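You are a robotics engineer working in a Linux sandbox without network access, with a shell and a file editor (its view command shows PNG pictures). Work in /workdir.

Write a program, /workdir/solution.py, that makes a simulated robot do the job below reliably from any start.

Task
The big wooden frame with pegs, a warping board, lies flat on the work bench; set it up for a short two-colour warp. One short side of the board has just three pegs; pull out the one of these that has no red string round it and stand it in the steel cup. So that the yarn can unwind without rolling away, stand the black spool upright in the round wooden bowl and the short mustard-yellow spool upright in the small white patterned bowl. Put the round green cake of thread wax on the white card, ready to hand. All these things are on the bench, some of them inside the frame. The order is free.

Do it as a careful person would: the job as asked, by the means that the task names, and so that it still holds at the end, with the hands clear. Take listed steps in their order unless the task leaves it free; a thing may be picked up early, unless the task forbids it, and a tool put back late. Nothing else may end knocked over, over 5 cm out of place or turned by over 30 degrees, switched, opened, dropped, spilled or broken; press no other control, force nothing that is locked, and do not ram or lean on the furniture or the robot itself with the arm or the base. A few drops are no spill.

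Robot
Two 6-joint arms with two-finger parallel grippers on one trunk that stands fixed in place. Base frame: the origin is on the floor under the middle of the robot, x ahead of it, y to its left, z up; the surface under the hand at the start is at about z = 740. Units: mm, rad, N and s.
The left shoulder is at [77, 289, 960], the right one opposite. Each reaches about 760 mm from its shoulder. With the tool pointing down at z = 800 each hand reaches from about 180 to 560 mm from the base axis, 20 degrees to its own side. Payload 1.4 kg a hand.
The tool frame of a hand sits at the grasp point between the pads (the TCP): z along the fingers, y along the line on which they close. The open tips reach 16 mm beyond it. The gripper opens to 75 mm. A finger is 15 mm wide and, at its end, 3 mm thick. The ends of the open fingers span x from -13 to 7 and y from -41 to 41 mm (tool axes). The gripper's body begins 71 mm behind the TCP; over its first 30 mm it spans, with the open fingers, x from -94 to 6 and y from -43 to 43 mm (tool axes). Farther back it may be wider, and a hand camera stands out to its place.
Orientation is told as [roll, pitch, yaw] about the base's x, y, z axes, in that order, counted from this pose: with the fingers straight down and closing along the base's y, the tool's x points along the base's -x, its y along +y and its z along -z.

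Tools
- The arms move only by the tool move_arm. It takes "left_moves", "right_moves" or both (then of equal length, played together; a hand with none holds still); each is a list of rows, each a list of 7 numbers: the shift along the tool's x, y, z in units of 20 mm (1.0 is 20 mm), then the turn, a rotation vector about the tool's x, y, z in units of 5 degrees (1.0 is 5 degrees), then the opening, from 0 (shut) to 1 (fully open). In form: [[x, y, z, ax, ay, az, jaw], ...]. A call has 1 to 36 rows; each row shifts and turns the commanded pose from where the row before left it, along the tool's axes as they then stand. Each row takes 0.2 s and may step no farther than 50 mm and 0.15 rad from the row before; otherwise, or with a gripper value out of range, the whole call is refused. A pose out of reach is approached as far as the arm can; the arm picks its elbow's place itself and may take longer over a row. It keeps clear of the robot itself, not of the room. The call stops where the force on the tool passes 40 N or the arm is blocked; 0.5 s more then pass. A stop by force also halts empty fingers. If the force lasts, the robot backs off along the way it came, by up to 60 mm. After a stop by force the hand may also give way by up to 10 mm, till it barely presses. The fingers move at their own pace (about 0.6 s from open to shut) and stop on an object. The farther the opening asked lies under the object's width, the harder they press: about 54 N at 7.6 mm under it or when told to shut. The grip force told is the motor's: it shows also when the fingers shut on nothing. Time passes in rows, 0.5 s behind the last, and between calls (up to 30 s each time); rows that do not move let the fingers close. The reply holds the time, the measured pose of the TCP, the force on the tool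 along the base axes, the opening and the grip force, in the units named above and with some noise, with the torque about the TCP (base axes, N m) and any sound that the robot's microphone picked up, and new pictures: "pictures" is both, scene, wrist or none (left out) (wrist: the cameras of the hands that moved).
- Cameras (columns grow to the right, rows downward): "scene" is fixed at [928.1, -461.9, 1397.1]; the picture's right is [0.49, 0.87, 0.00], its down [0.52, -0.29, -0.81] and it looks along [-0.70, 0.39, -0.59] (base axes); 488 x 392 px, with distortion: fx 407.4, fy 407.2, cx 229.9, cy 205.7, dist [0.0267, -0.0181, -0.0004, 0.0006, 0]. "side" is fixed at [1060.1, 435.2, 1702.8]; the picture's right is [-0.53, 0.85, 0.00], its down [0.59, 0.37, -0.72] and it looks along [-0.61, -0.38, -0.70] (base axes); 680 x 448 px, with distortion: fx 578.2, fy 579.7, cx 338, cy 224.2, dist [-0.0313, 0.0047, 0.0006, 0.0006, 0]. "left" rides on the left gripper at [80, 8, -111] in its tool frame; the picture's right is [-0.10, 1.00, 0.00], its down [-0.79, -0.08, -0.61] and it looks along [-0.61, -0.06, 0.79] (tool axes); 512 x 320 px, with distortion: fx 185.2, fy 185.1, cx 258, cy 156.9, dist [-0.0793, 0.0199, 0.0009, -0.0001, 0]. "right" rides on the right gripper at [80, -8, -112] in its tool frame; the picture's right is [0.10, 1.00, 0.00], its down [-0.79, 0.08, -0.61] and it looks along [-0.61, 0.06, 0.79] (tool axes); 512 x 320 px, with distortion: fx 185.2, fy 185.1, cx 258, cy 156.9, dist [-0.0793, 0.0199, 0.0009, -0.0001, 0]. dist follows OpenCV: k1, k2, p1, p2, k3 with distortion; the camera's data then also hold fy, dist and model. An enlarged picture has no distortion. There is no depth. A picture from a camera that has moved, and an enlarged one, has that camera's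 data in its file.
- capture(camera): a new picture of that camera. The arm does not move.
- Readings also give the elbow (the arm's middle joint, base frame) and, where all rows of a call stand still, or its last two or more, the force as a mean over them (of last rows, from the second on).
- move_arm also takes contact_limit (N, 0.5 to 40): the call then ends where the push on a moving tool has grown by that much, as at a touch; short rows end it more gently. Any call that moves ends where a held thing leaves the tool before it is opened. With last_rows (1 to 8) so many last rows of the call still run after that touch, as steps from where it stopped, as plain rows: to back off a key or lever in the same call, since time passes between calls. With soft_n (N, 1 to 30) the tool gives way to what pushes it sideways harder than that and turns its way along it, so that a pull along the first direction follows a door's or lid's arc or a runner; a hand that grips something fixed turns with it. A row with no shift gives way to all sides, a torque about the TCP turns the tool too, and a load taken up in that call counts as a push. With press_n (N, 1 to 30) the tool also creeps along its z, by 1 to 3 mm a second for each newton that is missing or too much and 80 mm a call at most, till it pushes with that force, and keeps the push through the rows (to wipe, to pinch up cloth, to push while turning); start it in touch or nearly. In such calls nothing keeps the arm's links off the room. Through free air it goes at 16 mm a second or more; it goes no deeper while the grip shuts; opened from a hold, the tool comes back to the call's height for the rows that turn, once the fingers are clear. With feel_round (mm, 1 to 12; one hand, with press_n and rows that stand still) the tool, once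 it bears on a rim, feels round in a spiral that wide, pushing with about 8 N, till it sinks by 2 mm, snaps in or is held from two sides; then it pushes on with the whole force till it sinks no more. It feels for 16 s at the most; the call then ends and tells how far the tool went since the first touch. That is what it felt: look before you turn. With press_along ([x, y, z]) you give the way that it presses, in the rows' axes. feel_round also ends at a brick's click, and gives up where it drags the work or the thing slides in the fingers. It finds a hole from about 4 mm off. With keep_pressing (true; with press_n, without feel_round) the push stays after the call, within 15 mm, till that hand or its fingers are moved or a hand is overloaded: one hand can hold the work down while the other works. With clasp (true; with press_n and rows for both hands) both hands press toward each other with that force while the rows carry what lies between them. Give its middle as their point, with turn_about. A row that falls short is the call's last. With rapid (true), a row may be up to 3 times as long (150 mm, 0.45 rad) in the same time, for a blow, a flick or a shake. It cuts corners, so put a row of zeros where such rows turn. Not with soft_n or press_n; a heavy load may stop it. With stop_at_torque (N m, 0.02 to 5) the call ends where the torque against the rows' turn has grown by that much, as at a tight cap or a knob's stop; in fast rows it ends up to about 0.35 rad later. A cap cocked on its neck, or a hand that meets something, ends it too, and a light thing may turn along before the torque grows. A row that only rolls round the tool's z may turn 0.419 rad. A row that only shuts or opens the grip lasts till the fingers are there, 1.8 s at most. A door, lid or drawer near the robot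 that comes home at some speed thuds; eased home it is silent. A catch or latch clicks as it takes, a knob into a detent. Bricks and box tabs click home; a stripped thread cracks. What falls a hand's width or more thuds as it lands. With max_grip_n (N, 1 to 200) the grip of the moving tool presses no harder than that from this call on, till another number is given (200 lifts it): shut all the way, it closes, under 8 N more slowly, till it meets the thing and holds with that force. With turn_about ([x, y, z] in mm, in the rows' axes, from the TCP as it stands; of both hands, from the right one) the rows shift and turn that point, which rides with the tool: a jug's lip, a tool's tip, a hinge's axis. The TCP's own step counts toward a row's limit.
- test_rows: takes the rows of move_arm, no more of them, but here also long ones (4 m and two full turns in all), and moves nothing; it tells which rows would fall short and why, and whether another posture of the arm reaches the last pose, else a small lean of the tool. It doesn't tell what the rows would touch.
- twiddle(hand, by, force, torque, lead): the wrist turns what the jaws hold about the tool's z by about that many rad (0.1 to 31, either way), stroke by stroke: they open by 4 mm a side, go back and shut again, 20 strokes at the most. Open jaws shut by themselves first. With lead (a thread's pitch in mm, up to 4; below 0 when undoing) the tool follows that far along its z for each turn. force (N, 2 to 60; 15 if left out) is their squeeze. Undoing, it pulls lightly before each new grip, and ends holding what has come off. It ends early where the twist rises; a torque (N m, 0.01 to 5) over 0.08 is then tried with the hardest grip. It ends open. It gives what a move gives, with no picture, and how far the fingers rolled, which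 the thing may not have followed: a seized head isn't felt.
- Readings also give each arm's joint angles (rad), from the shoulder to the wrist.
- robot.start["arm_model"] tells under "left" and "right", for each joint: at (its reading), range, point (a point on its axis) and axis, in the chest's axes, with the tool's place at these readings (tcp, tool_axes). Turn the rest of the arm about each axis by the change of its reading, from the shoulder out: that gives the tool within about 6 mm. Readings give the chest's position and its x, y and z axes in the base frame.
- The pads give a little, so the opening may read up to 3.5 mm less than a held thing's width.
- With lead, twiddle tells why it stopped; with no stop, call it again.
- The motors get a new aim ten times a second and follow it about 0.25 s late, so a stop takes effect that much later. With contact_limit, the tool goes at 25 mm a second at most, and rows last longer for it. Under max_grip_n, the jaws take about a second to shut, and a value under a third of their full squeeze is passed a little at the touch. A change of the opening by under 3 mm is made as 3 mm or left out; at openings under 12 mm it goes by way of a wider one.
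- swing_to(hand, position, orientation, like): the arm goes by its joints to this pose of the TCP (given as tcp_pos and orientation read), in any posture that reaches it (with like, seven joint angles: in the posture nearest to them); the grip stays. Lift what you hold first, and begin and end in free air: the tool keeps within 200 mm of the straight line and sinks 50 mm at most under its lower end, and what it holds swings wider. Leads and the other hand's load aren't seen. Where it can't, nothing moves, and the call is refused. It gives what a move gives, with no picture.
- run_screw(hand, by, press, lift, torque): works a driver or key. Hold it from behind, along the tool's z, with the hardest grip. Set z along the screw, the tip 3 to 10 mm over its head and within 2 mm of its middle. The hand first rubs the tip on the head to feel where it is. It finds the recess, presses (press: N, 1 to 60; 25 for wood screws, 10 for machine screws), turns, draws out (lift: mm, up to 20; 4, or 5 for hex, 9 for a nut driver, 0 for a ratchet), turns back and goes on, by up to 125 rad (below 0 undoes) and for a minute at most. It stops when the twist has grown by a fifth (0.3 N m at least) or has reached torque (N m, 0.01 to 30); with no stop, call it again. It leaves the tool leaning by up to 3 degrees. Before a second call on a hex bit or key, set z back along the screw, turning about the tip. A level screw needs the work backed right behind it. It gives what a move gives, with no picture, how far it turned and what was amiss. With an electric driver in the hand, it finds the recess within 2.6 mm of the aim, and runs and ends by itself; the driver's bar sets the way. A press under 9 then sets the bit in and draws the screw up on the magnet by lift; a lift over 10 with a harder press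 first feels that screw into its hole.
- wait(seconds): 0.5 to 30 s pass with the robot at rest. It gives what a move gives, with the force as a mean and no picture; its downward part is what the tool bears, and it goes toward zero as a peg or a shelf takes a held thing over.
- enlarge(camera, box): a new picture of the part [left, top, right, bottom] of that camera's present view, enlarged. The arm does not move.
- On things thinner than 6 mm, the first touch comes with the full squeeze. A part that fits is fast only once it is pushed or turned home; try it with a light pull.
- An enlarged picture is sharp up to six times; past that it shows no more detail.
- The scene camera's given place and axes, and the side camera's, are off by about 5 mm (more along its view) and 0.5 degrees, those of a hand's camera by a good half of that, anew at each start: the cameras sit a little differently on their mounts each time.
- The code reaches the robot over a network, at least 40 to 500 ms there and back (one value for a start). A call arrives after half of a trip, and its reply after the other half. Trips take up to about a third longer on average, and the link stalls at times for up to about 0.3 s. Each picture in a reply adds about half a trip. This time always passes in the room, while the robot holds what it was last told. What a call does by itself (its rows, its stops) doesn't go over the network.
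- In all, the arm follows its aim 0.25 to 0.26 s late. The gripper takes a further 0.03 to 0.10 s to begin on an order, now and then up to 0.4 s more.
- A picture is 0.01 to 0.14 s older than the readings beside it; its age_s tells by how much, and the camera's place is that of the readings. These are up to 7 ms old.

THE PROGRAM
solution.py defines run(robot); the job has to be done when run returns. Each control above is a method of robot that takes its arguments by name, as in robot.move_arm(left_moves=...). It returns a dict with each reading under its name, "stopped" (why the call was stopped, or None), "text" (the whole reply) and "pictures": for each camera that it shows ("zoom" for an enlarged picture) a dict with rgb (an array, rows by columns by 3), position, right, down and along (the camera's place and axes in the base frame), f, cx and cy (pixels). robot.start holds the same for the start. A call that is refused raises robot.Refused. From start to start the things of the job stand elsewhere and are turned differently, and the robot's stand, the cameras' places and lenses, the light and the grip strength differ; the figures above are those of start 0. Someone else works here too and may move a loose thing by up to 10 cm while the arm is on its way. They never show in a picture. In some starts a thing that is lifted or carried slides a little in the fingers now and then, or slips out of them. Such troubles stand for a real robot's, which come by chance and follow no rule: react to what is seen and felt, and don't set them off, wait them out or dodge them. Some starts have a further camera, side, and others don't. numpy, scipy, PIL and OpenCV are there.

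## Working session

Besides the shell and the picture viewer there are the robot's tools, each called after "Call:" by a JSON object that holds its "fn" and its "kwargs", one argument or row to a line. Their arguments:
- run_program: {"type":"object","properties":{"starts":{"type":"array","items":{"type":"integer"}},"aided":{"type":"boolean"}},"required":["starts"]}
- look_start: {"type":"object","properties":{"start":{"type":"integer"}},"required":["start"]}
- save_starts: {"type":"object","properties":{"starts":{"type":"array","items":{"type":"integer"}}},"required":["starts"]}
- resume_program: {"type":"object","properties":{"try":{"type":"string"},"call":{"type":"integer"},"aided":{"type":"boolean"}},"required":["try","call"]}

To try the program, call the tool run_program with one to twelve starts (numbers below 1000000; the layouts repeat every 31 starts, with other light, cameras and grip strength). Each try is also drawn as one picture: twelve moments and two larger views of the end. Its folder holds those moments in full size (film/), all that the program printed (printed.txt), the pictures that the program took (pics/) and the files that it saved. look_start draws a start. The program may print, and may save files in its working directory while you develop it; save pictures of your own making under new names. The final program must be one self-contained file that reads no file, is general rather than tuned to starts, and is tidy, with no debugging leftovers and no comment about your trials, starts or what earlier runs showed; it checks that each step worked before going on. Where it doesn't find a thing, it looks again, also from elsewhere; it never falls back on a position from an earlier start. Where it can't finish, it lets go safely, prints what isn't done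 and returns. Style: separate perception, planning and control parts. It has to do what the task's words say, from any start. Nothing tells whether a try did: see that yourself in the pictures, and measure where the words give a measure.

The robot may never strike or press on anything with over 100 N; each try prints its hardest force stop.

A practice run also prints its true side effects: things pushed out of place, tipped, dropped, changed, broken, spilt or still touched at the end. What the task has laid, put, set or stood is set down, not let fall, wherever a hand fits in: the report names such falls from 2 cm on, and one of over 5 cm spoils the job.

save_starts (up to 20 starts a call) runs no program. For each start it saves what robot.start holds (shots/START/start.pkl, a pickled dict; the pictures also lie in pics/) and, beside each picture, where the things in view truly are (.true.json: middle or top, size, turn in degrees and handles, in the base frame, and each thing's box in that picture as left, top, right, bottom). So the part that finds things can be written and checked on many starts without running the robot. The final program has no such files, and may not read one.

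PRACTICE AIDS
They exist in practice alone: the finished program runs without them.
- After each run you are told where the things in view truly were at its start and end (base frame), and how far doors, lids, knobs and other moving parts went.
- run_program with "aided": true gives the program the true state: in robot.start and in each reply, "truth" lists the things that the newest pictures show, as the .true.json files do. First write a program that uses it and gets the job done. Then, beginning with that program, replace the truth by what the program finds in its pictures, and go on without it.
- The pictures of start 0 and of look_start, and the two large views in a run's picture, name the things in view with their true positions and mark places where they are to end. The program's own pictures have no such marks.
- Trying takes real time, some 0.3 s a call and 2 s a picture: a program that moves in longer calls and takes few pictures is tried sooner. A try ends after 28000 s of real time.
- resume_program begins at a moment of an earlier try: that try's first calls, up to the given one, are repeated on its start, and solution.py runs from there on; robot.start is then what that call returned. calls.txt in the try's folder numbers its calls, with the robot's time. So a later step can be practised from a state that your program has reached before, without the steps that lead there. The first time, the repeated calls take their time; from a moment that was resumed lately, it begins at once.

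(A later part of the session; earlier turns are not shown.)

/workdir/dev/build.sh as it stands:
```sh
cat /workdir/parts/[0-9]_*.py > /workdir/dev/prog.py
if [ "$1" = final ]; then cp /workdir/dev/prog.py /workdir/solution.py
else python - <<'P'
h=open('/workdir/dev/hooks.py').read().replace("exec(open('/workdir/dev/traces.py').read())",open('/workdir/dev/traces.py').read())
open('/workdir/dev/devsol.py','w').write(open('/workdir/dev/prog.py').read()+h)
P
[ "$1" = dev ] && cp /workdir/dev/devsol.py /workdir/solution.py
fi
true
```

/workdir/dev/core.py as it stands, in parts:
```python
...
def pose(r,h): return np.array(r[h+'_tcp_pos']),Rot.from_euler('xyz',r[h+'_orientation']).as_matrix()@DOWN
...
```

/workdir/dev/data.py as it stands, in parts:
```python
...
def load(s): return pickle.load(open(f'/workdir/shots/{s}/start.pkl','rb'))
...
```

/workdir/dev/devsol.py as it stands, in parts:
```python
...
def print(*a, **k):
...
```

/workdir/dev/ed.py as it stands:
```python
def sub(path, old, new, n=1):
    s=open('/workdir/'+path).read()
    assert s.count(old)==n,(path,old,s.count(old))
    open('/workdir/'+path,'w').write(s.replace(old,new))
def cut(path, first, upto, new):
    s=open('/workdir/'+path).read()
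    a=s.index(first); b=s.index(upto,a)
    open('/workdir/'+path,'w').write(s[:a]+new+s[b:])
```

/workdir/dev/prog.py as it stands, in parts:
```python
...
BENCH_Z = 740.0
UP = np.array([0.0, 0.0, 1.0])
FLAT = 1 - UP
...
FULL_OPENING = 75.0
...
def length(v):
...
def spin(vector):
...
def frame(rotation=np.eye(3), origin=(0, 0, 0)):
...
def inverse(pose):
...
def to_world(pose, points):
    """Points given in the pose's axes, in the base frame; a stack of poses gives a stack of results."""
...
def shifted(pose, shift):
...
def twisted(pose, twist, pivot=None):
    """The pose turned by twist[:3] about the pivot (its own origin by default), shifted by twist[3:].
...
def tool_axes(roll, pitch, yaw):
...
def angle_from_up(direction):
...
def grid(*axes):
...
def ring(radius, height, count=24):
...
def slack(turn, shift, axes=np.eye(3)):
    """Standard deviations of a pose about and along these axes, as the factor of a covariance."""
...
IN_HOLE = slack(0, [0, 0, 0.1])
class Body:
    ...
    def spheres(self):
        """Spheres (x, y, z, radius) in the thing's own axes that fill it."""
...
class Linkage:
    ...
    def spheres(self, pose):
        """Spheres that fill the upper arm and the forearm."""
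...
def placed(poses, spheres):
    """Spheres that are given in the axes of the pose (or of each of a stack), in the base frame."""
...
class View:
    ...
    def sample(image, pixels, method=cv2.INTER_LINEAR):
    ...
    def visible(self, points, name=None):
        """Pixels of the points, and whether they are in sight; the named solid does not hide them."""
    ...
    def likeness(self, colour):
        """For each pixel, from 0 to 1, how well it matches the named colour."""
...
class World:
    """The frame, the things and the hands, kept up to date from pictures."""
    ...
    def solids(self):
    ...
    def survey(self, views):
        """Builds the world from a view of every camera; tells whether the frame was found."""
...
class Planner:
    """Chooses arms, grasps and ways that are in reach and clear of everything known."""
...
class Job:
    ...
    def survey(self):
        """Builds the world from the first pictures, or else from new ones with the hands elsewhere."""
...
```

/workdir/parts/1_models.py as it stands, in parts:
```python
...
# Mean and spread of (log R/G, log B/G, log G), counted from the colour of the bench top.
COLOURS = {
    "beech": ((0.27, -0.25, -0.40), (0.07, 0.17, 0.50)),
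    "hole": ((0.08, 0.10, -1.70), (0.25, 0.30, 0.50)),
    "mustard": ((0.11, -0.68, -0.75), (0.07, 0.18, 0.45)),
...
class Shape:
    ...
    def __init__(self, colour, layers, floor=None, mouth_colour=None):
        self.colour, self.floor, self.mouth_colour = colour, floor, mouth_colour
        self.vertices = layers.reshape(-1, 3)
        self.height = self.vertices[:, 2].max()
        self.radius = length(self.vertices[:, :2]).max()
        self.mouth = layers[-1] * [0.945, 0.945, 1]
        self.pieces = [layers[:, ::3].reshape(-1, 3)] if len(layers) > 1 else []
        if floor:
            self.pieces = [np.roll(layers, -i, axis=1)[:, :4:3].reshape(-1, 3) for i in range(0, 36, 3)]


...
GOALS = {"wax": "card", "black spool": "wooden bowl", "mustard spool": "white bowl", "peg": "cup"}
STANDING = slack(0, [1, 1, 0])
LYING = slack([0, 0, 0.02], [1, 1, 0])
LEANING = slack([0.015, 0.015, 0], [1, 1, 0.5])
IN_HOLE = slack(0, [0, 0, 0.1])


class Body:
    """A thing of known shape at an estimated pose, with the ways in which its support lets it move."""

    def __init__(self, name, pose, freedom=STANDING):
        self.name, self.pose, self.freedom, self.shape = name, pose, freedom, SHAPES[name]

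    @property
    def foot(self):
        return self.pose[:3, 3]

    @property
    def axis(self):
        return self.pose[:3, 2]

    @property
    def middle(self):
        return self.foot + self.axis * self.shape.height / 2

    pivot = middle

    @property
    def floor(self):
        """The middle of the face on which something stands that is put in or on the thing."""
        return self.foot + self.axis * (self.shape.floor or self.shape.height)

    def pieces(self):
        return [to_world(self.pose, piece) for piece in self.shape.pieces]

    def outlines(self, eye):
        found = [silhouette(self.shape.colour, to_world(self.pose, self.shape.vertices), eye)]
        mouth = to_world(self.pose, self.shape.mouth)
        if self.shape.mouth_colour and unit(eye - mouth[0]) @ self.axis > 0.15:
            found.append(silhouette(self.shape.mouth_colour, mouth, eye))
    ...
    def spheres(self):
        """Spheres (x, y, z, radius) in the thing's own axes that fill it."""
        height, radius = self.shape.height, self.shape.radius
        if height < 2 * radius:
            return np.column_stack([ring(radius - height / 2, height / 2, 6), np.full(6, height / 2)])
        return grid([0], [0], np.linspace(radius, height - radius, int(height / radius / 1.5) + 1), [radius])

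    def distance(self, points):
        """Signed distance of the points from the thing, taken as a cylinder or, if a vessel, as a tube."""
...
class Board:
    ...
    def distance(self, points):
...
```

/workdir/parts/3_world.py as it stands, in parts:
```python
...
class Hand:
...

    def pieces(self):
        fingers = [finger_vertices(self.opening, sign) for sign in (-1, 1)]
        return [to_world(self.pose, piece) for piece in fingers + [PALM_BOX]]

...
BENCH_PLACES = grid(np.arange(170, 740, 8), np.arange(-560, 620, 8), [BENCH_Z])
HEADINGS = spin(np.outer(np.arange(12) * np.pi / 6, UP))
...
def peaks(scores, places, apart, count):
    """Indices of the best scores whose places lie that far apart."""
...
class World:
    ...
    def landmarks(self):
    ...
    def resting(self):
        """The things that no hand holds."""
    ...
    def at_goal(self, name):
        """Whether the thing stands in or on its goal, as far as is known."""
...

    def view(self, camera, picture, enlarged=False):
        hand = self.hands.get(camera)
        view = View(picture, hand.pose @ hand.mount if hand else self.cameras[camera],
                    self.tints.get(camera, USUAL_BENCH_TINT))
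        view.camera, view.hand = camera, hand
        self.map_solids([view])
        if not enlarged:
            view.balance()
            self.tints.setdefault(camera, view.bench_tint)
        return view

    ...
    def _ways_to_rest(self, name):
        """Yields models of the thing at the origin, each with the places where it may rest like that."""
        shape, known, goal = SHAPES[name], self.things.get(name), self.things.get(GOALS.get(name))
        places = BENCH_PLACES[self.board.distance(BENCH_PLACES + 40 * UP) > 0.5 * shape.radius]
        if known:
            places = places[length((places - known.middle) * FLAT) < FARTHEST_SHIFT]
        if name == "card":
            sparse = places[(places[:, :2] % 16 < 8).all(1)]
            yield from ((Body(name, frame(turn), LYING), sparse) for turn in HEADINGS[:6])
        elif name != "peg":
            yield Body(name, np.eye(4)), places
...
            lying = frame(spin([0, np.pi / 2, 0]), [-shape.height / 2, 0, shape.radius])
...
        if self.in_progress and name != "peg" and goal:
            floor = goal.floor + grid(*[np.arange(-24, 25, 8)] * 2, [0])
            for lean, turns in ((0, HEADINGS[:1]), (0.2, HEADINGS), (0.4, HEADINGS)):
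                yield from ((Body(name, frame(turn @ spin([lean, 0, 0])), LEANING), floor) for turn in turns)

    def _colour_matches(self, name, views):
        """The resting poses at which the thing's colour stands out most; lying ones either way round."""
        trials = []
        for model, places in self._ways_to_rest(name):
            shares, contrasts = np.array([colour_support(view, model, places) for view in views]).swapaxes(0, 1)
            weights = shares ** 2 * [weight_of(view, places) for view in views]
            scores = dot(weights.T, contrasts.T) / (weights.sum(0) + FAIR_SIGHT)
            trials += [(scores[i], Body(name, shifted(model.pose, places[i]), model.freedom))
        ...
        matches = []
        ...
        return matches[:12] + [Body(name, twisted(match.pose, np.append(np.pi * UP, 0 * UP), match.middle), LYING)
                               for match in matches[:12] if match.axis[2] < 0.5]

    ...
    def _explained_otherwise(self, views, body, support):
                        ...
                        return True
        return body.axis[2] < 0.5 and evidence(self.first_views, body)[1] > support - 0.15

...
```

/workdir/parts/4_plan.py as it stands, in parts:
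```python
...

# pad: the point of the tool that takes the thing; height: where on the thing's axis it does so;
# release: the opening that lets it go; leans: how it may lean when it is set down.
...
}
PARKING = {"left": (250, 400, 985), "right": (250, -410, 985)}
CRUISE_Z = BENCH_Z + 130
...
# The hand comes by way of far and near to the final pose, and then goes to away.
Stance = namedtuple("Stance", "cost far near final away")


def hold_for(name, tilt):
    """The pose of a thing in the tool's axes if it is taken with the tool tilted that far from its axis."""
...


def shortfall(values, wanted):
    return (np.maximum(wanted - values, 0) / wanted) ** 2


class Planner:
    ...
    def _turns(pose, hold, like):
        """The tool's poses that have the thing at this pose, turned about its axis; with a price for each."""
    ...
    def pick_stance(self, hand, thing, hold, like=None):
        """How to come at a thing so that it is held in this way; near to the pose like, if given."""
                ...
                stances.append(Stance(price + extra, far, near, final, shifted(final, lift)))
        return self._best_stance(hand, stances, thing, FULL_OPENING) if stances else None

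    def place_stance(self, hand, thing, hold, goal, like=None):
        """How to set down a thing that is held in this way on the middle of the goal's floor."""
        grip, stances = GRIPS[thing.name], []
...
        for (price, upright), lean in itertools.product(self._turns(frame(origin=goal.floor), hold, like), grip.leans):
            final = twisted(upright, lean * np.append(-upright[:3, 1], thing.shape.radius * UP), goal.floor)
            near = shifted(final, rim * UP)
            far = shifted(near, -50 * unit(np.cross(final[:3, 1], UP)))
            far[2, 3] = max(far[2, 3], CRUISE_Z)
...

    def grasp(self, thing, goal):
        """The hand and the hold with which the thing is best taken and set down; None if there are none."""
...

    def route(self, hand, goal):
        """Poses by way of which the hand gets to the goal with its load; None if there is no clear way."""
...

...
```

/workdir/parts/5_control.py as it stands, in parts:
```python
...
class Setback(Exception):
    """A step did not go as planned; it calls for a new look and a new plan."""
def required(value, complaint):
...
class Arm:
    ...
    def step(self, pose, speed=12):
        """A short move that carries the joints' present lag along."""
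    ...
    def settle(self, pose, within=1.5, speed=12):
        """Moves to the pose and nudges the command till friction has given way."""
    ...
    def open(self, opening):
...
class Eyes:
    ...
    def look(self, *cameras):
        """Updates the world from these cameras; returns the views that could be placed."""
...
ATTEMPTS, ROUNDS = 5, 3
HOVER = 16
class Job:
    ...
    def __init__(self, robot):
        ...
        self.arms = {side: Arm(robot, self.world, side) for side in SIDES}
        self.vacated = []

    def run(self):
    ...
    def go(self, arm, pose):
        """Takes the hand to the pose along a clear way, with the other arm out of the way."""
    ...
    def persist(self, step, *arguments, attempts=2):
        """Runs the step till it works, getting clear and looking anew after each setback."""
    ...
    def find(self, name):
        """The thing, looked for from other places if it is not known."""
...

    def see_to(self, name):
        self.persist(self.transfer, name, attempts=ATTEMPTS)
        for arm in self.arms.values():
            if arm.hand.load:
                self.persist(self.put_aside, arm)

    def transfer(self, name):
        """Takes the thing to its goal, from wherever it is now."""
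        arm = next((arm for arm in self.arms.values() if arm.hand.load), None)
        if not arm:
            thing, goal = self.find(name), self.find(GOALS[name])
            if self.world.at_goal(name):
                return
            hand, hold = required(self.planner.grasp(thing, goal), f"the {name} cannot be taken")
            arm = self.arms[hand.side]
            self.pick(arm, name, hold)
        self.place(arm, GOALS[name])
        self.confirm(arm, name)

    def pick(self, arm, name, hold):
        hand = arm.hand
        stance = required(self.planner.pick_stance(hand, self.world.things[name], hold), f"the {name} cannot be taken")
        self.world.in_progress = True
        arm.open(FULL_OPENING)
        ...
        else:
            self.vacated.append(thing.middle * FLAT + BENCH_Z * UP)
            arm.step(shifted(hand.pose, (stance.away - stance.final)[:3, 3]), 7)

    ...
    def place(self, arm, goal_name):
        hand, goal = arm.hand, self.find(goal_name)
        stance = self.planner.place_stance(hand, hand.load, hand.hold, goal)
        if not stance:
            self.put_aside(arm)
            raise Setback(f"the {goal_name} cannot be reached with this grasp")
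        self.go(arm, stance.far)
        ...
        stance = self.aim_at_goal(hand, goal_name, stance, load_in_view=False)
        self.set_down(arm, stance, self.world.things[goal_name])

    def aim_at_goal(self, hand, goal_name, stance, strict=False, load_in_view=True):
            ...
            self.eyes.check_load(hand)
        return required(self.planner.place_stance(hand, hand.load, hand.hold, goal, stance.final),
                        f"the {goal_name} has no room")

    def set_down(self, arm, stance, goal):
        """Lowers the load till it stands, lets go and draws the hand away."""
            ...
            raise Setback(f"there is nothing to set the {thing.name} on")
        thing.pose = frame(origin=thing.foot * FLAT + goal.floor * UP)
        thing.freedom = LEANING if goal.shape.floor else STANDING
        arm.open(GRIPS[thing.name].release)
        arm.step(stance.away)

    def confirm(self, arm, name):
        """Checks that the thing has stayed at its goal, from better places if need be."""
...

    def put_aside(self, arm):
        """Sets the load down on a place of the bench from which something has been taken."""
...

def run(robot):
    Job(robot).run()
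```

```bash
cd /workdir; grep -B7 -A5 "not where" runs/015_start20/trace.txt | cut -c1-190;  grep -B5 -A3 "not where" runs/015_start12/trace.txt | cut -c1-190; grep -h lowered runs/015*/trace.txt | cut -c1-150 | head -40
```

```text
[77 101s] lowered touch [542.6 138.7 746.2] off [ 0.2  0.5 29.2] [ 0.  -0.1  0.1] lag [-1.5  1.9 11.4]
[80 105s] look left  cpu 0.2  sight bla,car,wax | 
[80 105s] ==== transfer ('mustard spool',)
[82 111s] travel left [250. 400. 985.] h0 t0 off [ 2.5 -0.7 -1.6]
[83 113s] travel right [ 256.  -314.5  885. ] h-7 t5 off [ 1.3 -0.2  0.9]
[84 113s] look right  cpu 0.2  sight car,wax | musta [-111.3  -31.9   14. ] tilt 0/95
[86 113s] look right,scene,side  cpu 1.4  sight bla,car,cup,mus,peg,wax,whi,woo | white [-3.9  2.5  0.5] tilt 0/0 musta [-6.9  3.9  0.9] tilt 89/90
[86 113s] Setback: the mustard spool is not where it was.
[92 118s] look left,right,scene,side  cpu 0.8  sight bla,car,cup,mus,peg,wax,whi,woo | white [-4.1  2.6  0.5] tilt 0/0 musta [-6.5  1.   0.9] tilt 89/90
[92 118s] ==== transfer ('mustard spool',)
[92 118s] Setback: the mustard spool cannot be taken.
[98 122s] look left,right,scene,side  cpu 0.8  sight bla,car,cup,mus,peg,wax,whi,woo | white [-4.1  2.5  0.5] tilt 0/0 musta [-6.5  0.6  0.9] tilt 89/90
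[98 122s] ==== transfer ('mustard spool',)
[8 20s] travel left [436.   67.8 885. ] h-22 t19 off [-1.1  2.   3.8]
[9 20s] look left  cpu 0.2  sight car,cup,peg,wax,whi,woo | 
[11 25s] settle [450.8  62.1 800.6] h-22 t20 off [ 0.4  0.1 -2.3] [-0.1 -0.1  0.1] lag [2.6 0.1 4.4]
[12 25s] look left  cpu 0.6  sight  | wax [55.7 71.3  0.5] tilt 0/0
[14 25s] look left,scene,side  cpu 1.3  sight bla,car,cup,mus,peg,wax,whi,woo | woode [ 4.  -2.1 -0. ] tilt 0/0
[14 25s] Setback: the wax is not where it was.
[20 32s] look left,right,scene,side  cpu 0.9  sight bla,car,cup,mus,peg,wax,whi,woo | 
[20 32s] ==== transfer ('wax',)
[22 44s] travel left [439.4  32.2 885. ] h-120 t34 off [0.2 1.2 2.5]
[32 55s] lowered touch  off [ 2.2 -1.6  1.7] [-0.3 -0.5  0. ] lag [ 3.8 -2.6  8. ]
[53 86s] lowered touch [560.  124.2 740.6] off [ 2.  -0.4 30.3] [ 0.  -0.7 -0.1] lag [ 7.5 -0.4 12.2]
[68 106s] lowered   off [ 0.6 -0.1 -0.4] [-0.1  0.   0.1] lag [2.7 0.7 3.5]
[94 134s] lowered touch [549.2 244.8 745.9] off [-0.1  0.1 28.9] [ 0.1 -0.1  0. ] lag [-0.1  1.1  9.4]
[108 158s] lowered   off [-0.1 -0.  -0.3] [ 0.  -0.2 -0.1] lag [ 1.8 -0.6  1.8]
[129 184s] lowered touch [ 433.9 -293.6  743.1] off [ 0.5  0.7 29.1] [-0.  -0.   0.1] lag [1.5 2.  9.4]
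[142 205s] lowered   off [-1.1  0.6  0.3] [ 0.6  0.2 -0. ] lag [-2.1 -0.1 -4.3]
[184 275s] lowered touch [410.1 155.1 744.1] off [ 1.  -0.5 30.1] [ 0.  -0.2 -0.1] lag [2.  1.  8.9]
[16 28s] lowered   off [-1.6  1.2 -0. ] [ 0.1  0.2 -0.3] lag [-0.3 -0.9  1.2]
[37 49s] lowered touch [562.6  12.4 745.2] off [ 1.7  0.2 33. ] [-0.3 -0.3  0.1] lag [-0.4  0.4  4.6]
[51 67s] lowered   off [ 0.9 -0.3  0.9] [-0.1 -0.4 -0.1] lag [ 3.5 -0.1  3.5]
[71 87s] lowered touch [553.9 130.  746.1] off [ 0.2  0.3 29.1] [-0.1 -0.2  0.1] lag [1.4 0.2 9.8]
[87 111s] lowered   off [ 0.   0.1 -0.5] [ 0.2  0.1 -0.2] lag [2.1 0.2 2.7]
[107 132s] lowered touch [ 454.4 -348.8  744. ] off [ 1.4 -0.7 29.9] [ 0.  -0.3 -0. ] lag [ 2.3 -0.6  9.2]
[122 152s] lowered   off [ 0.  -0.2 -0.7] [0.  0.  0.2] lag [ 0.5 -0.1  5.2]
[158 201s] lowered touch [411.7  44.1 744.1] off [ 0.2  1.2 30.1] [ 0.3 -0.4  0.1] lag [3.2 1.  9.3]
[17 32s] lowered   off [-2.3  1.4  1.1] [ 0.4  0.4 -0.1] lag [ 0.5 -0.2  4.1]
[35 55s] lowered touch [563.6  66.1 742.5] off [ 1.  -0.  32.1] [-0.3 -0.5  0.3] lag [1.7 1.8 2.9]
[49 75s] lowered   off [0.9 0.7 0.5] [ 0.  -0.3  0.1] lag [2.3 1.6 3.8]
[71 99s] lowered touch [553.5 186.1 747.2] off [ 0.6  0.5 30.2] [-0.  -0.6 -0.1] lag [ 0.8 -0.3 10.8]
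[85 121s] lowered   off [-0.8  0.2  1.1] [ 0.   0.3 -0.1] lag [1.5 0.4 2. ]
[107 145s] lowered touch [ 389.9 -322.7  744.3] off [ 0.5 -0.1 30.3] [-0.  -0.1  0. ] lag [3.3 0.7 8.5]
[122 169s] lowered   off [-0.1  0.1 -2.9] [0.1 0.1 0.1] lag [0.4 1.2 3.1]
[168 248s] lowered touch [416.   93.3 744.6] off [ 2.  -1.6 30.5] [-0.5 -0.8 -0.2] lag [ 2.8 -2.1  8.1]
[17 32s] lowered   off [-0.1 -0.   1.4] [-0.1  0.2  0.1] lag [ 2.  -2.1  6.6]
[39 58s] lowered touch [507.  118.7 741.2] off [ 2.  -0.3 30.9] [-0.1 -0.4 -0. ] lag [ 4.7 -0.1 12.3]
[54 80s] lowered   off [-0.2 -0.5 -0.5] [ 0.1  0.1 -0.3] lag [ 1.9 -0.1  3.3]
[76 106s] lowered touch [497.4 239.5 747.1] off [ 1.1  0.1 30. ] [-0.  -0.3 -0. ] lag [ 3.   0.1 10.1]
[91 128s] lowered   off [-0.2  0.2 -0.5] [ 0.1 -0.  -0. ] lag [1.9 0.7 2.4]
[113 154s] lowered touch [ 393.1 -197.9  744. ] off [ 0.6  0.1 30. ] [ 0.  -0.1  0. ] lag [3.2 2.2 9.8]
[127 177s] lowered   off [ 0.  -0.2  0.1] [ 0.3  0.2 -0.1] lag [1.1 0.9 1.5]
[166 245s] lowered touch [359.7 147.9 743.9] off [ 2.7 -1.7 29.8] [-0.4 -0.8  0.3] lag [ 3.4 -0.7  9.3]
[18 32s] lowered   off [-0.3  0.8 -0.3] [-0.   0.2  0.1] lag [ 1.6 -1.3  8.7]
[38 55s] lowered touch [552.8  17.  742.2] off [ 1.  -0.8 31.8] [-0.2 -0.5 -0.1] lag [2.9 0.  2.7]
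[55 78s] lowered   off [-0.6 -0.2 -0.2] [-0.1  0.1 -0.1] lag [ 1.3 -0.3  4.7]
[77 101s] lowered touch [542.6 138.7 746.2] off [ 0.2  0.5 29.2] [ 0.  -0.1  0.1] lag [-1.5  1.9 11.4]
[127 149s] lowered   off [-1.   0.4  0.8] [-0.1  0.3  0.1] lag [1.3 0.1 3.4]
[164 202s] lowered touch [405.1  53.6 744.4] off [ 1.7  1.2 30.3] [ 0.7 -0.7 -0. ] lag [ 1.7  4.5 10.9]
[17 34s] lowered   off [ 0.5  0.6 -0.2] [-0.3 -0.1  0.2] lag [ 1.1 -2.8  5.7]
[39 63s] lowered touch [560.7  72.8 743.7] off [ 1.6 -1.4 31.5] [-0.1 -0.4 -0.1] lag [ 4.1 -1.8 12.2]
```

```bash
cd /workdir/dev; cat t_plan.py; python - <<'E'
from ed import *
p='parts/1_models.py'
sub(p,'''COLOURS = {
''','''COLOURS = {
    "bench": ((0, 0, -0.1), (0.06, 0.09, 0.40)),
''')
sub(p,'''IN_HOLE = slack(0, [0, 0, 0.1])
''','''IN_HOLE = slack(0, [0, 0, 0.1])

# A pose in which a thing may be set down, the height of the rim around it, and how the thing may move there.
Seat = namedtuple("Seat", "pose rim freedom")


def lying_pose(shape):
    """The pose in which the shape lies along the x axis with its middle over the origin."""
    return frame(spin([0, np.pi / 2, 0]), [-shape.height / 2, 0, shape.radius])
''')
cut(p,'''    @property
    def floor(self):''','''    def pieces(self):
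        return [to_world(self.pose, piece)''','''    @property
    def floor(self):
        """The middle of the face on which something stands that is put in or on the thing."""
        return self.foot + self.axis * (self.shape.floor or self.shape.height)

    @property
    def seat(self):
        rim = self.foot[2] + self.shape.height - self.floor[2]
        return Seat(frame(origin=self.floor), rim, LEANING if self.shape.floor else STANDING)

''')
sub(p,'''        self.mouth = layers''','''        self.tall = self.height > 2 * self.radius
        self.mouth = layers''')
sub(p,"        if height < 2 * radius:\n","        if not self.shape.tall:\n")
p='parts/3_world.py'
sub(p,'''        if self.in_progress and shape.height > 2 * shape.radius:
            lying = frame(spin([0, np.pi / 2, 0]), [-shape.height / 2, 0, shape.radius])
            yield from ((Body(name, frame(turn) @ lying, LYING), places) for turn in HEADINGS[:6])
''','''        if self.in_progress and shape.tall:
            yield from ((Body(name, frame(turn) @ lying_pose(shape), LYING), places) for turn in HEADINGS[:6])
''')
sub(p,'''    def view(self, camera''','''    def bare_places(self, thing):
        """Places on the bench with nothing in the way of this thing, whether it stands or lies there."""
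        reach = max(thing.shape.radius, thing.shape.height / 2) + 15
        places = BENCH_PLACES[(BENCH_PLACES[:, :2] % 32 < 8).all(1)]
        points = places[:, None] + np.vstack([ring(reach, 0, 20), ring(reach / 2, 0, 10)])
        sights = plain = 0
        for view in self.first_views:
            pixels, seen = view.visible(points)
            sights, plain = sights + seen, plain + seen * view.sample(view.likeness("bench"), pixels)
        bare = ((sights > 0).mean(1) > 0.6) & ((plain < 0.4 * sights).mean(1) < 0.07)
        for solid in self.landmarks() + self.resting():
            bare &= (solid is thing) | (solid.distance(places + 30 * UP) > reach)
        return places[bare]

    def view(self, camera''')
p='parts/4_plan.py'
cut(p,'''def hold_for''','def shortfall','''def hold_for(thing, tilt):
    """The pose of a thing in the tool's axes if it is taken with the tool tilted that far from its axis."""
    grip = GRIPS[thing.name]
    pad = FINGERTIPS if thing.middle[2] < BENCH_Z + 15 else PAD_MIDDLE
    return frame(origin=pad) @ inverse(frame(tool_axes(0, -tilt, 0), grip.height * UP))


''')
cut(p,"# pad: the point",'PARKING =','''# height: where on its axis a thing is taken; release: the opening that lets it go;
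# leans: how it may lean when it is set down.
Grip = namedtuple("Grip", "height force release leans")
GRIPS = {
    "wax": Grip(10, 22, 60, (0, 0.1, 0.2)),
    "peg": Grip(142, 60, 60, (0, 0.1)),
    "black spool": Grip(76, 40, 72, (0,)),
    "mustard spool": Grip(50, 40, 61, (0,)),
}
PAD_MIDDLE, FINGERTIPS = (-3, 0, 2.5), (1, 0, 11.5)
''')
sub(p,'''Stance = namedtuple("Stance", "cost far near final away")
''','''Stance = namedtuple("Stance", "cost far near final away")
Grasp = namedtuple("Grasp", "cost hand hold")
''')
sub(p,'''    def place_stance(self, hand, thing, hold, goal, like=None):
        """How to set down a thing that is held in this way on the middle of the goal's floor."""
        grip, stances = GRIPS[thing.name], []
        rim = max(goal.foot[2] + goal.shape.height - goal.floor[2] + 24, 35)
        for (price, upright), lean in itertools.product(self._turns(frame(origin=goal.floor), hold, like), grip.leans):
            final = twisted(upright, lean * np.append(-upright[:3, 1], thing.shape.radius * UP), goal.floor)
            near = shifted(final, rim * UP)
''','''    def place_stance(self, hand, thing, hold, seat, like=None):
        """How to set down on the seat a thing that is held in this way; near to the pose like, if given."""
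        grip, stances = GRIPS[thing.name], []
        for (price, level), lean in itertools.product(self._turns(seat.pose, hold, like), grip.leans):
            final = twisted(level, lean * np.append(-level[:3, 1], thing.shape.radius * UP), seat.pose[:3, 3])
            near = shifted(final, max(seat.rim + 24, 35) * UP)
''')
cut(p,'    def grasp(self','    def route(','''    def grasps(self, thing):
        """The ways in which the thing can be taken where it is."""
        found, lean = [], angle_from_up(thing.axis)
        for hand, tilt in itertools.product(self.world.hands.values(), np.radians(np.arange(5, 121, 5))):
            hold = hold_for(thing, tilt)
            stance = abs(tilt - lean) < 1.1 and self.pick_stance(hand, thing, hold)
            if stance:
                found.append(Grasp(stance.cost + abs(tilt - 0.4), hand, hold))
        return found

    def best_grasp(self, thing, grasps, seat):
        """The one of the grasps with which the thing is best set down on the seat; None if none will do."""
        stances = [self.place_stance(grasp.hand, thing, grasp.hold, seat) for grasp in grasps]
        usable = [grasp._replace(cost=grasp.cost + stance.cost) for grasp, stance in zip(grasps, stances) if stance]
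        return min(usable, key=lambda grasp: grasp.cost, default=None)

    def bench_seats(self, thing, toward):
        """Yields seats on the bare bench near the thing: standing, and lying with the top toward an arm."""
        places = self.world.bare_places(thing)
        scores = -length(places - thing.middle) - 0.7 * length(places - toward)
        for place in places[peaks(scores, places, 50, min(len(places), 10))]:
            if thing.name != "peg":
                yield Seat(frame(origin=place), 0, STANDING)
            for hand in self.world.hands.values() if thing.shape.tall else ():
                x, y, _ = hand.linkage.base - place
                yield Seat(frame(spin(np.arctan2(y, x) * UP), place) @ lying_pose(thing.shape), 0, LYING)

    def stopover(self, thing, grasps, goal):
        """A grasp and a seat on the bench from which the thing can go on to the goal (any, if that is None)."""
        options, here = [], thing.pose
        for seat in self.bench_seats(thing, goal.middle if goal else thing.middle):
            first = onward = self.best_grasp(thing, grasps, seat)
            if first and goal:
                thing.pose = seat.pose
                onward = self.best_grasp(thing, self.grasps(thing), goal.seat)
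                thing.pose = here
            if onward:
                options.append((first.cost + onward.cost, first, seat))
            if len(options) == 4:
                break
        return min(options, key=lambda option: option[0])[1:] if options else None

''')
p='parts/5_control.py'
sub(p,"        self.vacated = []\n","")
sub(p,"            self.vacated.append(thing.middle * FLAT + BENCH_Z * UP)\n","")
cut(p,'    def see_to','    def pick(','''    def see_to(self, name):
        self.persist(self.transfer, name, attempts=ATTEMPTS)
        for arm in self.arms.values():
            if arm.hand.load:
                self.persist(self.put_aside, arm)

    def transfer(self, name):
        """Takes the thing to its goal from wherever it is now, by way of a stopover if one grasp will not do."""
        arm = next((arm for arm in self.arms.values() if arm.hand.load), None)
        if not arm:
            thing, goal = self.find(name), self.find(GOALS[name])
            if self.world.at_goal(name):
                return
            grasps = self.planner.grasps(thing)
            grasp = self.planner.best_grasp(thing, grasps, goal.seat)
            if not grasp:
                grasp, _ = required(self.planner.stopover(thing, grasps, goal), f"the {name} cannot be taken")
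            arm = self.arms[grasp.hand.side]
            self.pick(arm, name, grasp.hold)
        self.place(arm, GOALS[name])
        self.confirm(arm, name)

''')
sub(p,'''        stance = self.planner.place_stance(hand, hand.load, hand.hold, goal)
        if not stance:
            self.put_aside(arm)
            raise Setback(f"the {goal_name} cannot be reached with this grasp")''','''        stance = self.planner.place_stance(hand, hand.load, hand.hold, goal.seat)
        if not stance:
            self.put_aside(arm, goal)
            raise Setback(f"the {goal_name} calls for a new grasp")''')
sub(p,"self.set_down(arm, stance, self.world.things[goal_name])","self.set_down(arm, stance, self.world.things[goal_name].seat)")
sub(p,"hand.load, hand.hold, goal, stance.final),","hand.load, hand.hold, goal.seat, stance.final),")
sub(p,"def set_down(self, arm, stance, goal):","def set_down(self, arm, stance, seat):")
sub(p,'''        thing.pose = frame(origin=thing.foot * FLAT + goal.floor * UP)
        thing.freedom = LEANING if goal.shape.floor else STANDING
''','''        thing.pose, thing.freedom = seat.pose, seat.freedom
''')
cut(p,'    def put_aside','def run(robot)','''    def put_aside(self, arm, goal=None):
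        """Sets the load down on the bare bench, if possible where it can be taken on to the goal."""
        hand = arm.hand
        held = [Grasp(0, hand, hand.hold)]
        plan = goal and self.planner.stopover(hand.load, held, goal) or self.planner.stopover(hand.load, held, None)
        _, seat = required(plan, f"there is no place for the {hand.load.name}")
        stance = self.planner.place_stance(hand, hand.load, hand.hold, seat)
        self.go(arm, stance.far)
        self.eyes.look(hand.side)
        arm.settle(stance.near, 3)
        self.eyes.look(hand.side)
        arm.step(shifted(stance.final, HOVER * UP))
        self.set_down(arm, stance, seat)


''')
E
sh build.sh
```

```text
from tools import *; import sys,time,pickle,os
for s in eval(sys.argv[1]):
    d=load(s); W=World(d); W.survey(d['pictures']); W.take_as_idle(W.pegs[0]); PL=Planner(W)
    def desc(p): return 'h%d t%d'%(np.degrees(np.arctan2(-p[0,1],p[1,1])),np.degrees(angle_from_up(-p[:3,2])))
    o='%d '%s
    for n,g in GOALS.items():
        t0=time.time(); r=PL.grasp(W.things[n],W.things[g]); t1=time.time()
        if not r: o+=' | %s NO PLAN'%n[:3]; continue
        h,hold=r; th=W.things[n]; a=PL.pick_stance(h,th,hold); b=PL.place_stance(h,th,hold,W.things[g])
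        def gap(st,op): 
            ps=sampled(st[1:],5); return '(%.0f %.0f %.2f)'%(min(99,PL.gaps(h,ps,HAND_SPHERES).min()),min(99,PL.gaps(h,ps,finger_spheres(op),th).min()),PL.margins(h,ps).min())
        o+=' | %s %s %s>%s %s'%(h.side[0],desc(a.final),gap(a,75),desc(b.final),gap(b,GRIPS[n].release))
        h.place(frame(tool_axes(0,0,0),PARKING[h.side])); h.opening=75; r1=PL.route(h,a.far)
        h.load,h.hold=th,hold; h.opening=2*th.shape.radius; h.place(a.away); r2=PL.route(h,b.far); t2=time.time()
        h.place(b.final); h.load=None; h.place(frame(tool_axes(0,0,0),PARKING[h.side]))
        o+=(' NO ROUTE1' if r1 is None else '')+(' NO ROUTE2' if r2 is None else '')
    print(o,'%.1f'%(t1-t0),flush=True)
```

```bash
cd /workdir/dev; head -12 tools.py; cat > t_mc.py <<'E'
from tools import *; import sys,time,pickle,os,collections
def world(s):
    f='/tmp/world%d.pkl'%s
    d=load(s); W=World(d)
    W.survey([W.view(c,p) for c,p in d['pictures'].items()])
    W.things['peg']=Body('peg',W.pegs.pop(0).pose,IN_HOLE); W.sought.append('peg'); return W
if __name__=='__main__':
  rng=np.random.default_rng(int(sys.argv[3]) if len(sys.argv)>3 else 0); C=collections.Counter(); T=[]
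  for s in eval(sys.argv[1]):
    W=world(s); PL=Planner(W); edge=W.board.pose[0,3]-100
    for n,mode in eval(sys.argv[2]):
        th=W.things[n]; old=th.pose,th.freedom; g=W.things[GOALS[n]]
        for _ in range(200):
            a=rng.uniform(0,6.283); d=np.array([np.cos(a),np.sin(a),0]); p=old[0][:3,3]*FLAT+BENCH_Z*UP+d*rng.uniform(50,100)
            if mode=='lie':
                th.pose=frame(spin((a+rng.normal(0,0.3))*UP),p+d*25)@lying_pose(th.shape); th.freedom=LYING
            else: th.pose=frame(origin=p)
            sp=placed(th.pose,th.spheres())
            if sp[:,0].min()>edge+10 and all((o.distance(sp[:,:3])-sp[:,3]).min()>(3 if mode=='lie' else 12) for o in W.solids() if o is not th and o.name!='card'): break
        t0=time.process_time(); G=PL.grasps(th); r=PL.best_grasp(th,G,g.seat); res='direct'
        if not r:
            r=PL.stopover(th,G,g); res='stop' if r else 'NONE'
        dt=time.process_time()-t0; T.append(dt)
        C[n[:3],mode,res]+=1
        if res=='NONE': print(s,n,mode,th.middle.round(),th.axis.round(1),len(G),len(W.bare_places(th)),'gap %.0f'%min((o.distance(sp[:,:3])-sp[:,3]).min() for o in W.solids() if o is not th and o.name!='card'),'%.0fs'%dt)
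        th.pose,th.freedom=old
  print(sorted(C.items()),np.percentile(T,[50,90,100]))
E
export OMP_NUM_THREADS=1; M="[('mustard spool','lie')]*2+[('black spool','lie')]*2+[('wax','st'),('mustard spool','st'),('black spool','st'),('peg','lie')]"
time (python t_mc.py "range(0,16)" "$M" > /tmp/a.txt 2>&1 & python t_mc.py "range(16,31)" "$M" > /tmp/b.txt 2>&1; wait); cat /tmp/a.txt /tmp/b.txt | cut -c1-700
```

```text
import prog as P, numpy as np, cv2
from prog import *; from data import load,truth,names
np.set_printoptions(precision=2,suppress=True,linewidth=220)
NM={'cup':'cup','black spool':'black','mustard spool':'mustard','wooden bowl':'wood','white bowl':'white','wax':'wax','card':'card','peg':'peg'}
def show(v,bs,s=2,mask=False):
    im=cv2.resize(np.clip(v.rgb,0,255).astype(np.uint8),None,fx=s,fy=s,interpolation=cv2.INTER_CUBIC)
    for b in bs:
        for o in b.outlines(v.eye):
            u,ok=v.visible(o.points,b.name); ins=v.project(o.points)[1]
            for a,k in zip(u[ins],ok[ins]):
                if k or mask: cv2.circle(im,tuple(((a+.5)*s*4).astype(int)),3,(0,255,255) if k else (255,0,255),-1,cv2.LINE_AA,2)
    return im
0 black spool lie [343. 345. 762.] [-0.3  1.   0. ] 0 71 gap 10 0s
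0 peg lie [349. -60. 747.] [-0.3  0.9  0. ] 0 25 gap 11 0s
1 mustard spool lie [ 442. -287.  764.] [ 0.7 -0.7  0. ] 8 137 gap 26 1s
1 mustard spool lie [ 301. -305.  764.] [-0.4 -0.9  0. ] 0 137 gap 11 0s
1 black spool lie [507. 287. 762.] [0.9 0.5 0. ] 8 92 gap 30 1s
1 black spool lie [511. 285. 762.] [ 1. -0.  0.] 0 92 gap 18 0s
1 peg lie [514. -79. 747.] [0.9 0.5 0. ] 1 31 gap 16 0s
2 mustard spool lie [ 350. -328.  764.] [1.  0.3 0. ] 10 91 gap 18 1s
2 peg lie [355. -64. 747.] [-0.  1.  0.] 0 15 gap 9 0s
3 mustard spool lie [ 397. -208.  764.] [0.6 0.8 0. ] 0 117 gap 4 0s
3 mustard spool lie [ 281. -215.  764.] [-0.4  0.9  0. ] 0 117 gap 9 0s
3 black spool lie [458. 158. 762.] [ 0.5 -0.8  0. ] 0 83 gap 10 0s
3 peg lie [ 335. -197.  747.] [-0.8 -0.6  0. ] 0 31 gap 11 0s
4 mustard spool lie [ 365. -227.  764.] [0.7 0.7 0. ] 0 112 gap 5 0s
4 black spool lie [511. 307. 762.] [1.  0.1 0. ] 6 64 gap 51 1s
4 peg lie [385. -53. 747.] [-0.2  1.   0. ] 0 22 gap 11 0s
5 black spool lie [461. 302. 762.] [1.  0.3 0. ] 8 101 gap 39 1s
5 black spool lie [357. 341. 762.] [-0.5  0.8  0. ] 0 101 gap 14 0s
5 peg lie [434. -52. 747.] [0.6 0.8 0. ] 0 42 gap 12 0s
6 black spool lie [522. 221. 762.] [0.9 0.4 0. ] 0 27 gap 4 0s
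6 peg lie [ 495. -288.  747.] [ 0.7 -0.8  0. ] 5 1 gap 15 0s
7 mustard spool lie [ 364. -246.  764.] [1.  0.1 0. ] 10 74 gap 31 2s
7 black spool lie [468. 348. 762.] [0.8 0.6 0. ] 8 38 gap 69 1s
7 peg lie [359. -74. 747.] [-0.9  0.4  0. ] 0 7 gap 8 0s
8 mustard spool lie [ 329. -244.  764.] [0.4 0.9 0. ] 5 128 gap 18 1s
8 black spool lie [508. 305. 762.] [0.7 0.7 0. ] 8 85 gap 29 1s
8 black spool lie [521. 305. 762.] [1.  0.2 0. ] 6 85 gap 38 1s
8 peg lie [ 512. -233.  747.] [ 0.7 -0.7  0. ] 3 37 gap 15 0s
9 mustard spool lie [ 396. -294.  764.] [0.6 0.8 0. ] 0 98 gap 5 0s
9 peg lie [416. -92. 747.] [-0.4  0.9  0. ] 0 16 gap 17 0s
10 mustard spool lie [ 240. -230.  764.] [-0.3  1.   0. ] 1 133 gap 8 0s
10 mustard spool lie [ 327. -257.  764.] [0.6 0.8 0. ] 0 133 gap 11 0s
10 black spool lie [457. 311. 762.] [0.7 0.8 0. ] 10 88 gap 34 1s
10 peg lie [ 342. -214.  747.] [-0.8 -0.6  0. ] 0 48 gap 12 0s
11 mustard spool lie [ 284. -340.  764.] [-0.7  0.7  0. ] 0 135 gap 29 0s
11 black spool lie [492. 335. 762.] [0.9 0.4 0. ] 8 73 gap 80 1s
11 black spool lie [403. 374. 762.] [-0.1  1.   0. ] 9 73 gap 27 1s
11 peg lie [ 507. -225.  747.] [ 0.6 -0.8  0. ] 4 30 gap 12 1s
12 black spool lie [487. 350. 762.] [1.  0.3 0. ] 8 25 gap 39 1s
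12 black spool lie [489. 347. 762.] [1.  0.2 0. ] 7 25 gap 31 1s
12 peg lie [409.  22. 747.] [-0.3  1.   0. ] 0 1 gap 15 0s
13 mustard spool lie [ 549. -249.  764.] [1.  0.3 0. ] 5 132 gap 18 1s
13 mustard spool lie [ 564. -228.  764.] [ 1.  -0.1  0. ] 5 132 gap 34 1s
13 black spool lie [496. 356. 762.] [0.8 0.6 0. ] 8 96 gap 55 1s
13 black spool lie [523. 315. 762.] [1. 0. 0.] 5 96 gap 50 0s
13 peg lie [ 377. -191.  747.] [-0.7 -0.7  0. ] 0 54 gap 10 0s
14 mustard spool lie [ 309. -281.  764.] [0. 1. 0.] 6 114 gap 6 1s
14 black spool lie [517. 266. 762.] [1.  0.2 0. ] 7 69 gap 47 1s
14 peg lie [ 515. -245.  747.] [ 0.9 -0.3  0. ] 0 32 gap 12 0s
15 mustard spool lie [ 391. -458.  764.] [ 0.7 -0.7  0. ] 1 52 gap 18 0s
15 mustard spool lie [ 371. -303.  764.] [0.4 0.9 0. ] 7 52 gap 27 1s
15 black spool lie [435. 312. 762.] [-0.3  1.   0. ] 0 34 gap 4 0s
15 peg lie [ 516. -307.  747.] [ 0.3 -1.   0. ] 0 2 gap 15 0s
[(('bla', 'lie', 'NONE'), 20), (('bla', 'lie', 'direct'), 11), (('bla', 'lie', 'stop'), 1), (('bla', 'st', 'direct'), 16), (('mus', 'lie', 'NONE'), 17), (('mus', 'lie', 'direct'), 9), (('mus', 'lie', 'stop'), 6), (('mus', 'st', 'direct'), 16), (('peg', 'lie', 'NONE'), 16), (('wax', 'st', 'direct'), 15), (('wax', 'st', 'stop'), 1)] [0.71 1.6  5.95]
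16 mustard spool lie [ 395. -305.  764.] [0.5 0.8 0. ] 6 113 gap 44 1s
16 black spool lie [396. 294. 762.] [-0.3  1.   0. ] 0 61 gap 9 0s
16 black spool lie [503. 279. 762.] [0.6 0.8 0. ] 9 61 gap 59 1s
16 peg lie [ 509. -120.  747.] [0.6 0.8 0. ] 2 28 gap 11 0s
17 black spool lie [410. 303. 762.] [-0.4  0.9  0. ] 7 89 gap 25 1s
17 peg lie [ 546. -194.  747.] [1.  0.2 0. ] 0 42 gap 12 0s
18 mustard spool lie [ 355. -240.  764.] [0.7 0.7 0. ] 0 136 gap 4 0s
18 mustard spool lie [ 307. -344.  764.] [ 0.3 -1.   0. ] 0 136 gap 8 0s
18 black spool lie [515. 312. 762.] [0.9 0.5 0. ] 7 97 gap 41 1s
19 black spool lie [473. 357. 762.] [0.9 0.5 0. ] 8 71 gap 34 1s
19 peg lie [286. -45. 747.] [-0.7  0.7  0. ] 0 35 gap 8 0s
20 mustard spool lie [ 377. -307.  764.] [ 1. -0.  0.] 9 100 gap 27 1s
20 mustard spool lie [ 388. -322.  764.] [ 1.  -0.1  0. ] 0 100 gap 12 0s
20 black spool lie [516. 221. 762.] [0.9 0.4 0. ] 0 75 gap 4 0s
20 peg lie [ 499. -225.  747.] [ 1.  -0.1  0. ] 0 23 gap 12 0s
21 mustard spool lie [ 319. -317.  764.] [ 0.7 -0.7  0. ] 0 131 gap 6 0s
21 mustard spool lie [ 327. -329.  764.] [ 0.2 -1.   0. ] 0 131 gap 9 0s
21 black spool lie [457. 189. 762.] [ 0.2 -1.   0. ] 0 94 gap 11 0s
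21 black spool lie [502. 314. 762.] [0.9 0.4 0. ] 7 94 gap 47 1s
21 peg lie [ 435. -222.  747.] [ 0.5 -0.9  0. ] 4 34 gap 7 1s
22 black spool lie [501. 361. 762.] [0.4 0.9 0. ] 9 83 gap 68 1s
22 black spool lie [558. 306. 762.] [0.7 0.7 0. ] 7 83 gap 29 1s
22 peg lie [410. -68. 747.] [-0.6  0.8  0. ] 0 50 gap 7 0s
23 mustard spool lie [ 334. -363.  764.] [ 1.  -0.2  0. ] 4 95 gap 14 0s
23 mustard spool lie [ 341. -296.  764.] [1.  0.3 0. ] 10 95 gap 33 2s
23 peg lie [ 426. -122.  747.] [0.6 0.8 0. ] 0 25 gap 11 0s
24 mustard spool lie [ 379. -279.  764.] [0.7 0.7 0. ] 7 123 gap 30 1s
24 peg lie [ 391. -231.  747.] [-0.5 -0.9  0. ] 2 47 gap 10 0s
25 mustard spool lie [ 404. -170.  764.] [0.9 0.5 0. ] 0 118 gap 9 0s
25 black spool lie [476. 392. 762.] [-0.5  0.8  0. ] 8 77 gap 40 1s
25 peg lie [ 574. -152.  747.] [ 0.8 -0.6  0. ] 0 30 gap 12 0s
26 mustard spool lie [ 366. -243.  764.] [-0.1  1.   0. ] 0 77 gap 8 0s
26 black spool lie [486. 317. 762.] [0.9 0.5 0. ] 8 44 gap 63 1s
26 black spool lie [396. 350. 762.] [-0.1  1.   0. ] 0 44 gap 19 0s
26 peg lie [ 504. -171.  747.] [ 1.  -0.1  0. ] 0 16 gap 12 0s
27 mustard spool lie [ 344. -237.  764.] [-0.3  1.   0. ] 7 120 gap 8 2s
27 mustard spool lie [ 418. -441.  764.] [ 0.7 -0.7  0. ] 9 120 gap 73 1s
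27 black spool lie [477. 327. 762.] [0.8 0.6 0. ] 9 77 gap 70 1s
27 peg lie [514. -74. 747.] [0.8 0.6 0. ] 2 31 gap 11 0s
28 mustard spool lie [ 352. -418.  764.] [ 0.7 -0.7  0. ] 11 135 gap 84 2s
28 black spool lie [543. 286. 762.] [0.9 0.5 0. ] 3 88 gap 8 0s
28 peg lie [ 484. -223.  747.] [ 0.7 -0.7  0. ] 1 47 gap 12 0s
29 mustard spool lie [ 465. -265.  764.] [ 1.  -0.3  0. ] 9 111 gap 51 1s
29 black spool lie [504. 312. 762.] [1.  0.2 0. ] 6 92 gap 46 1s
29 peg lie [361. -81. 747.] [-0.6  0.8  0. ] 0 35 gap 7 0s
30 black spool lie [480. 369. 762.] [0.8 0.6 0. ] 8 83 gap 67 1s
30 peg lie [544. -63. 747.] [1.  0.2 0. ] 0 40 gap 11 0s
[(('bla', 'lie', 'NONE'), 17), (('bla', 'lie', 'direct'), 13), (('bla', 'st', 'direct'), 15), (('mus', 'lie', 'NONE'), 16), (('mus', 'lie', 'direct'), 11), (('mus', 'lie', 'stop'), 3), (('mus', 'st', 'direct'), 15), (('peg', 'lie', 'NONE'), 14), (('peg', 'lie', 'direct'), 1), (('wax', 'st', 'direct'), 15)] [0.76 1.49 2.46]
real	5m23.976s
user	10m9.099s
sys	0m1.016s
```

```bash
cd /workdir/dev; python - <<'E'
from ed import *
p='parts/4_plan.py'
cut(p,'''def hold_for''','def shortfall','''def holds_for(thing):
    """Yields, each with a price, poses in the tool's axes in which the thing may be held."""
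    usual = GRIPS[thing.name].height
    pad = FINGERTIPS if thing.middle[2] < BENCH_Z + 15 else PAD_MIDDLE
    ways = grid(np.arange(5, 61, 5), [usual])
    if not thing.upright:
        ways = np.vstack([grid([30, 40, 50, 60], [usual]), grid([70, 90, 110], [usual, usual * 0.7, usual * 0.4])])
        ways = np.vstack([ways, ways * [-1, 1]])
    for degrees, height in ways:
        tool = frame(tool_axes(0, -np.radians(degrees), 0), height * UP)
        yield abs(abs(degrees) - 23) / 57 + 1 - height / usual, frame(origin=pad) @ inverse(tool)


def opening_for(thing):
    """How wide the fingers stand as they come at the thing."""
    return FULL_OPENING if thing.upright else 2 * thing.shape.radius + 16


''')
sub(p,"stances, thing, FULL_OPENING) if","stances, thing, opening_for(thing)) if")
cut(p,'    def grasps(self','    def best_grasp','''    def grasps(self, thing):
        """The ways in which the thing can be taken where it is."""
        return [Grasp(price + stance.cost, hand, hold)
                for hand, (price, hold) in itertools.product(self.world.hands.values(), holds_for(thing))
                if (stance := self.pick_stance(hand, thing, hold))]

''')
cut(p,'    def bench_seats(self','    def stopover','''    def bench_seats(self, thing, toward):
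        """Yields seats on the bare bench near the thing: standing, and lying across the arms' reach."""
        places = self.world.bare_places(thing)
        scores = -length(places - thing.middle) - 0.7 * length(places - toward)
        for place in places[peaks(scores, places, 50, min(len(places), 10))]:
            if thing.name != "peg":
                yield Seat(frame(origin=place), 0, STANDING)
            for turn in HEADINGS[[3, 9, 4, 8, 2, 10]] if thing.shape.tall else ():
                yield Seat(frame(turn, place) @ lying_pose(thing.shape), 0, LYING)

''')
sub('parts/1_models.py','''    pivot = middle
''','''    pivot = middle

    @property
    def upright(self):
        """Whether it stands rather than lies."""
        return self.axis[2] > 0.7
''')
sub('parts/3_world.py','if match.axis[2] < 0.5]','if not match.upright]')
sub('parts/3_world.py','return body.axis[2] < 0.5 and','return not body.upright and')
sub('parts/5_control.py','''        hand = arm.hand
        stance = required(self.planner.pick_stance(hand, self.world.things[name], hold), f"the {name} cannot be taken")
        self.world.in_progress = True
        arm.open(FULL_OPENING)
''','''        hand, thing = arm.hand, self.world.things[name]
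        stance = required(self.planner.pick_stance(hand, thing, hold), f"the {name} cannot be taken")
        self.world.in_progress = True
        arm.open(opening_for(thing))
''')
sub('dev/t_mc.py',"p=old[0][:3,3]*FLAT+BENCH_Z*UP+d*rng.uniform(50,100)","p=(old[0][:3,3] if n!='peg' else old[0][:3,3]+rng.uniform(0,1)*(g.foot-old[0][:3,3]))*FLAT+BENCH_Z*UP+d*rng.uniform(50,100)")
sub('dev/t_mc.py',"all((o.distance(sp[:,:3])-sp[:,3]).min()>","(n!='peg' or W.board.distance(sp[:,:3]+30*UP).min()>10) and all((o.distance(sp[:,:3])-sp[:,3]).min()>")
sub('dev/t_mc.py',"print(s,n,mode,th.middle.round()","print(s,n[:3],th.middle[:2].round()")
E
sh build.sh; export OMP_NUM_THREADS=1; M="[('mustard spool','lie')]*2+[('black spool','lie')]*1+[('peg','lie')]"
time (timeout 560 python t_mc.py "range(0,10)" "$M" > /tmp/a.txt 2>&1 & timeout 560 python t_mc.py "range(16,26)" "$M" > /tmp/b.txt 2>&1; wait); cat /tmp/a.txt /tmp/b.txt | cut -c1-500
```

```text
0 peg [ 472. -106.] [1. 0. 0.] 0 25 gap 22 0s
3 bla [458. 158.] [ 0.5 -0.8  0. ] 0 83 gap 10 0s
5 bla [427. 146.] [ 0.7 -0.7  0. ] 0 101 gap 4 0s
[(('bla', 'lie', 'NONE'), 2), (('bla', 'lie', 'direct'), 5), (('bla', 'lie', 'stop'), 3), (('mus', 'lie', 'direct'), 4), (('mus', 'lie', 'stop'), 16), (('peg', 'lie', 'NONE'), 1), (('peg', 'lie', 'direct'), 1), (('peg', 'lie', 'stop'), 8)] [ 3.12  7.23 12.27]
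17 mus [ 414. -273.] [0.6 0.8 0. ] 0 136 gap 6 0s
18 peg [538.  51.] [ 0.9 -0.3  0. ] 0 44 gap 15 0s
20 peg [ 539. -113.] [1.  0.1 0. ] 2 23 gap 47 1s
25 peg [556.  76.] [ 0.9 -0.4  0. ] 0 30 gap 7 0s
[(('bla', 'lie', 'direct'), 4), (('bla', 'lie', 'stop'), 6), (('mus', 'lie', 'NONE'), 1), (('mus', 'lie', 'direct'), 9), (('mus', 'lie', 'stop'), 10), (('peg', 'lie', 'NONE'), 3), (('peg', 'lie', 'stop'), 7)] [ 2.33  6.08 18.73]
real	4m14.848s
user	8m7.:00s
sys	0m0.757s
```

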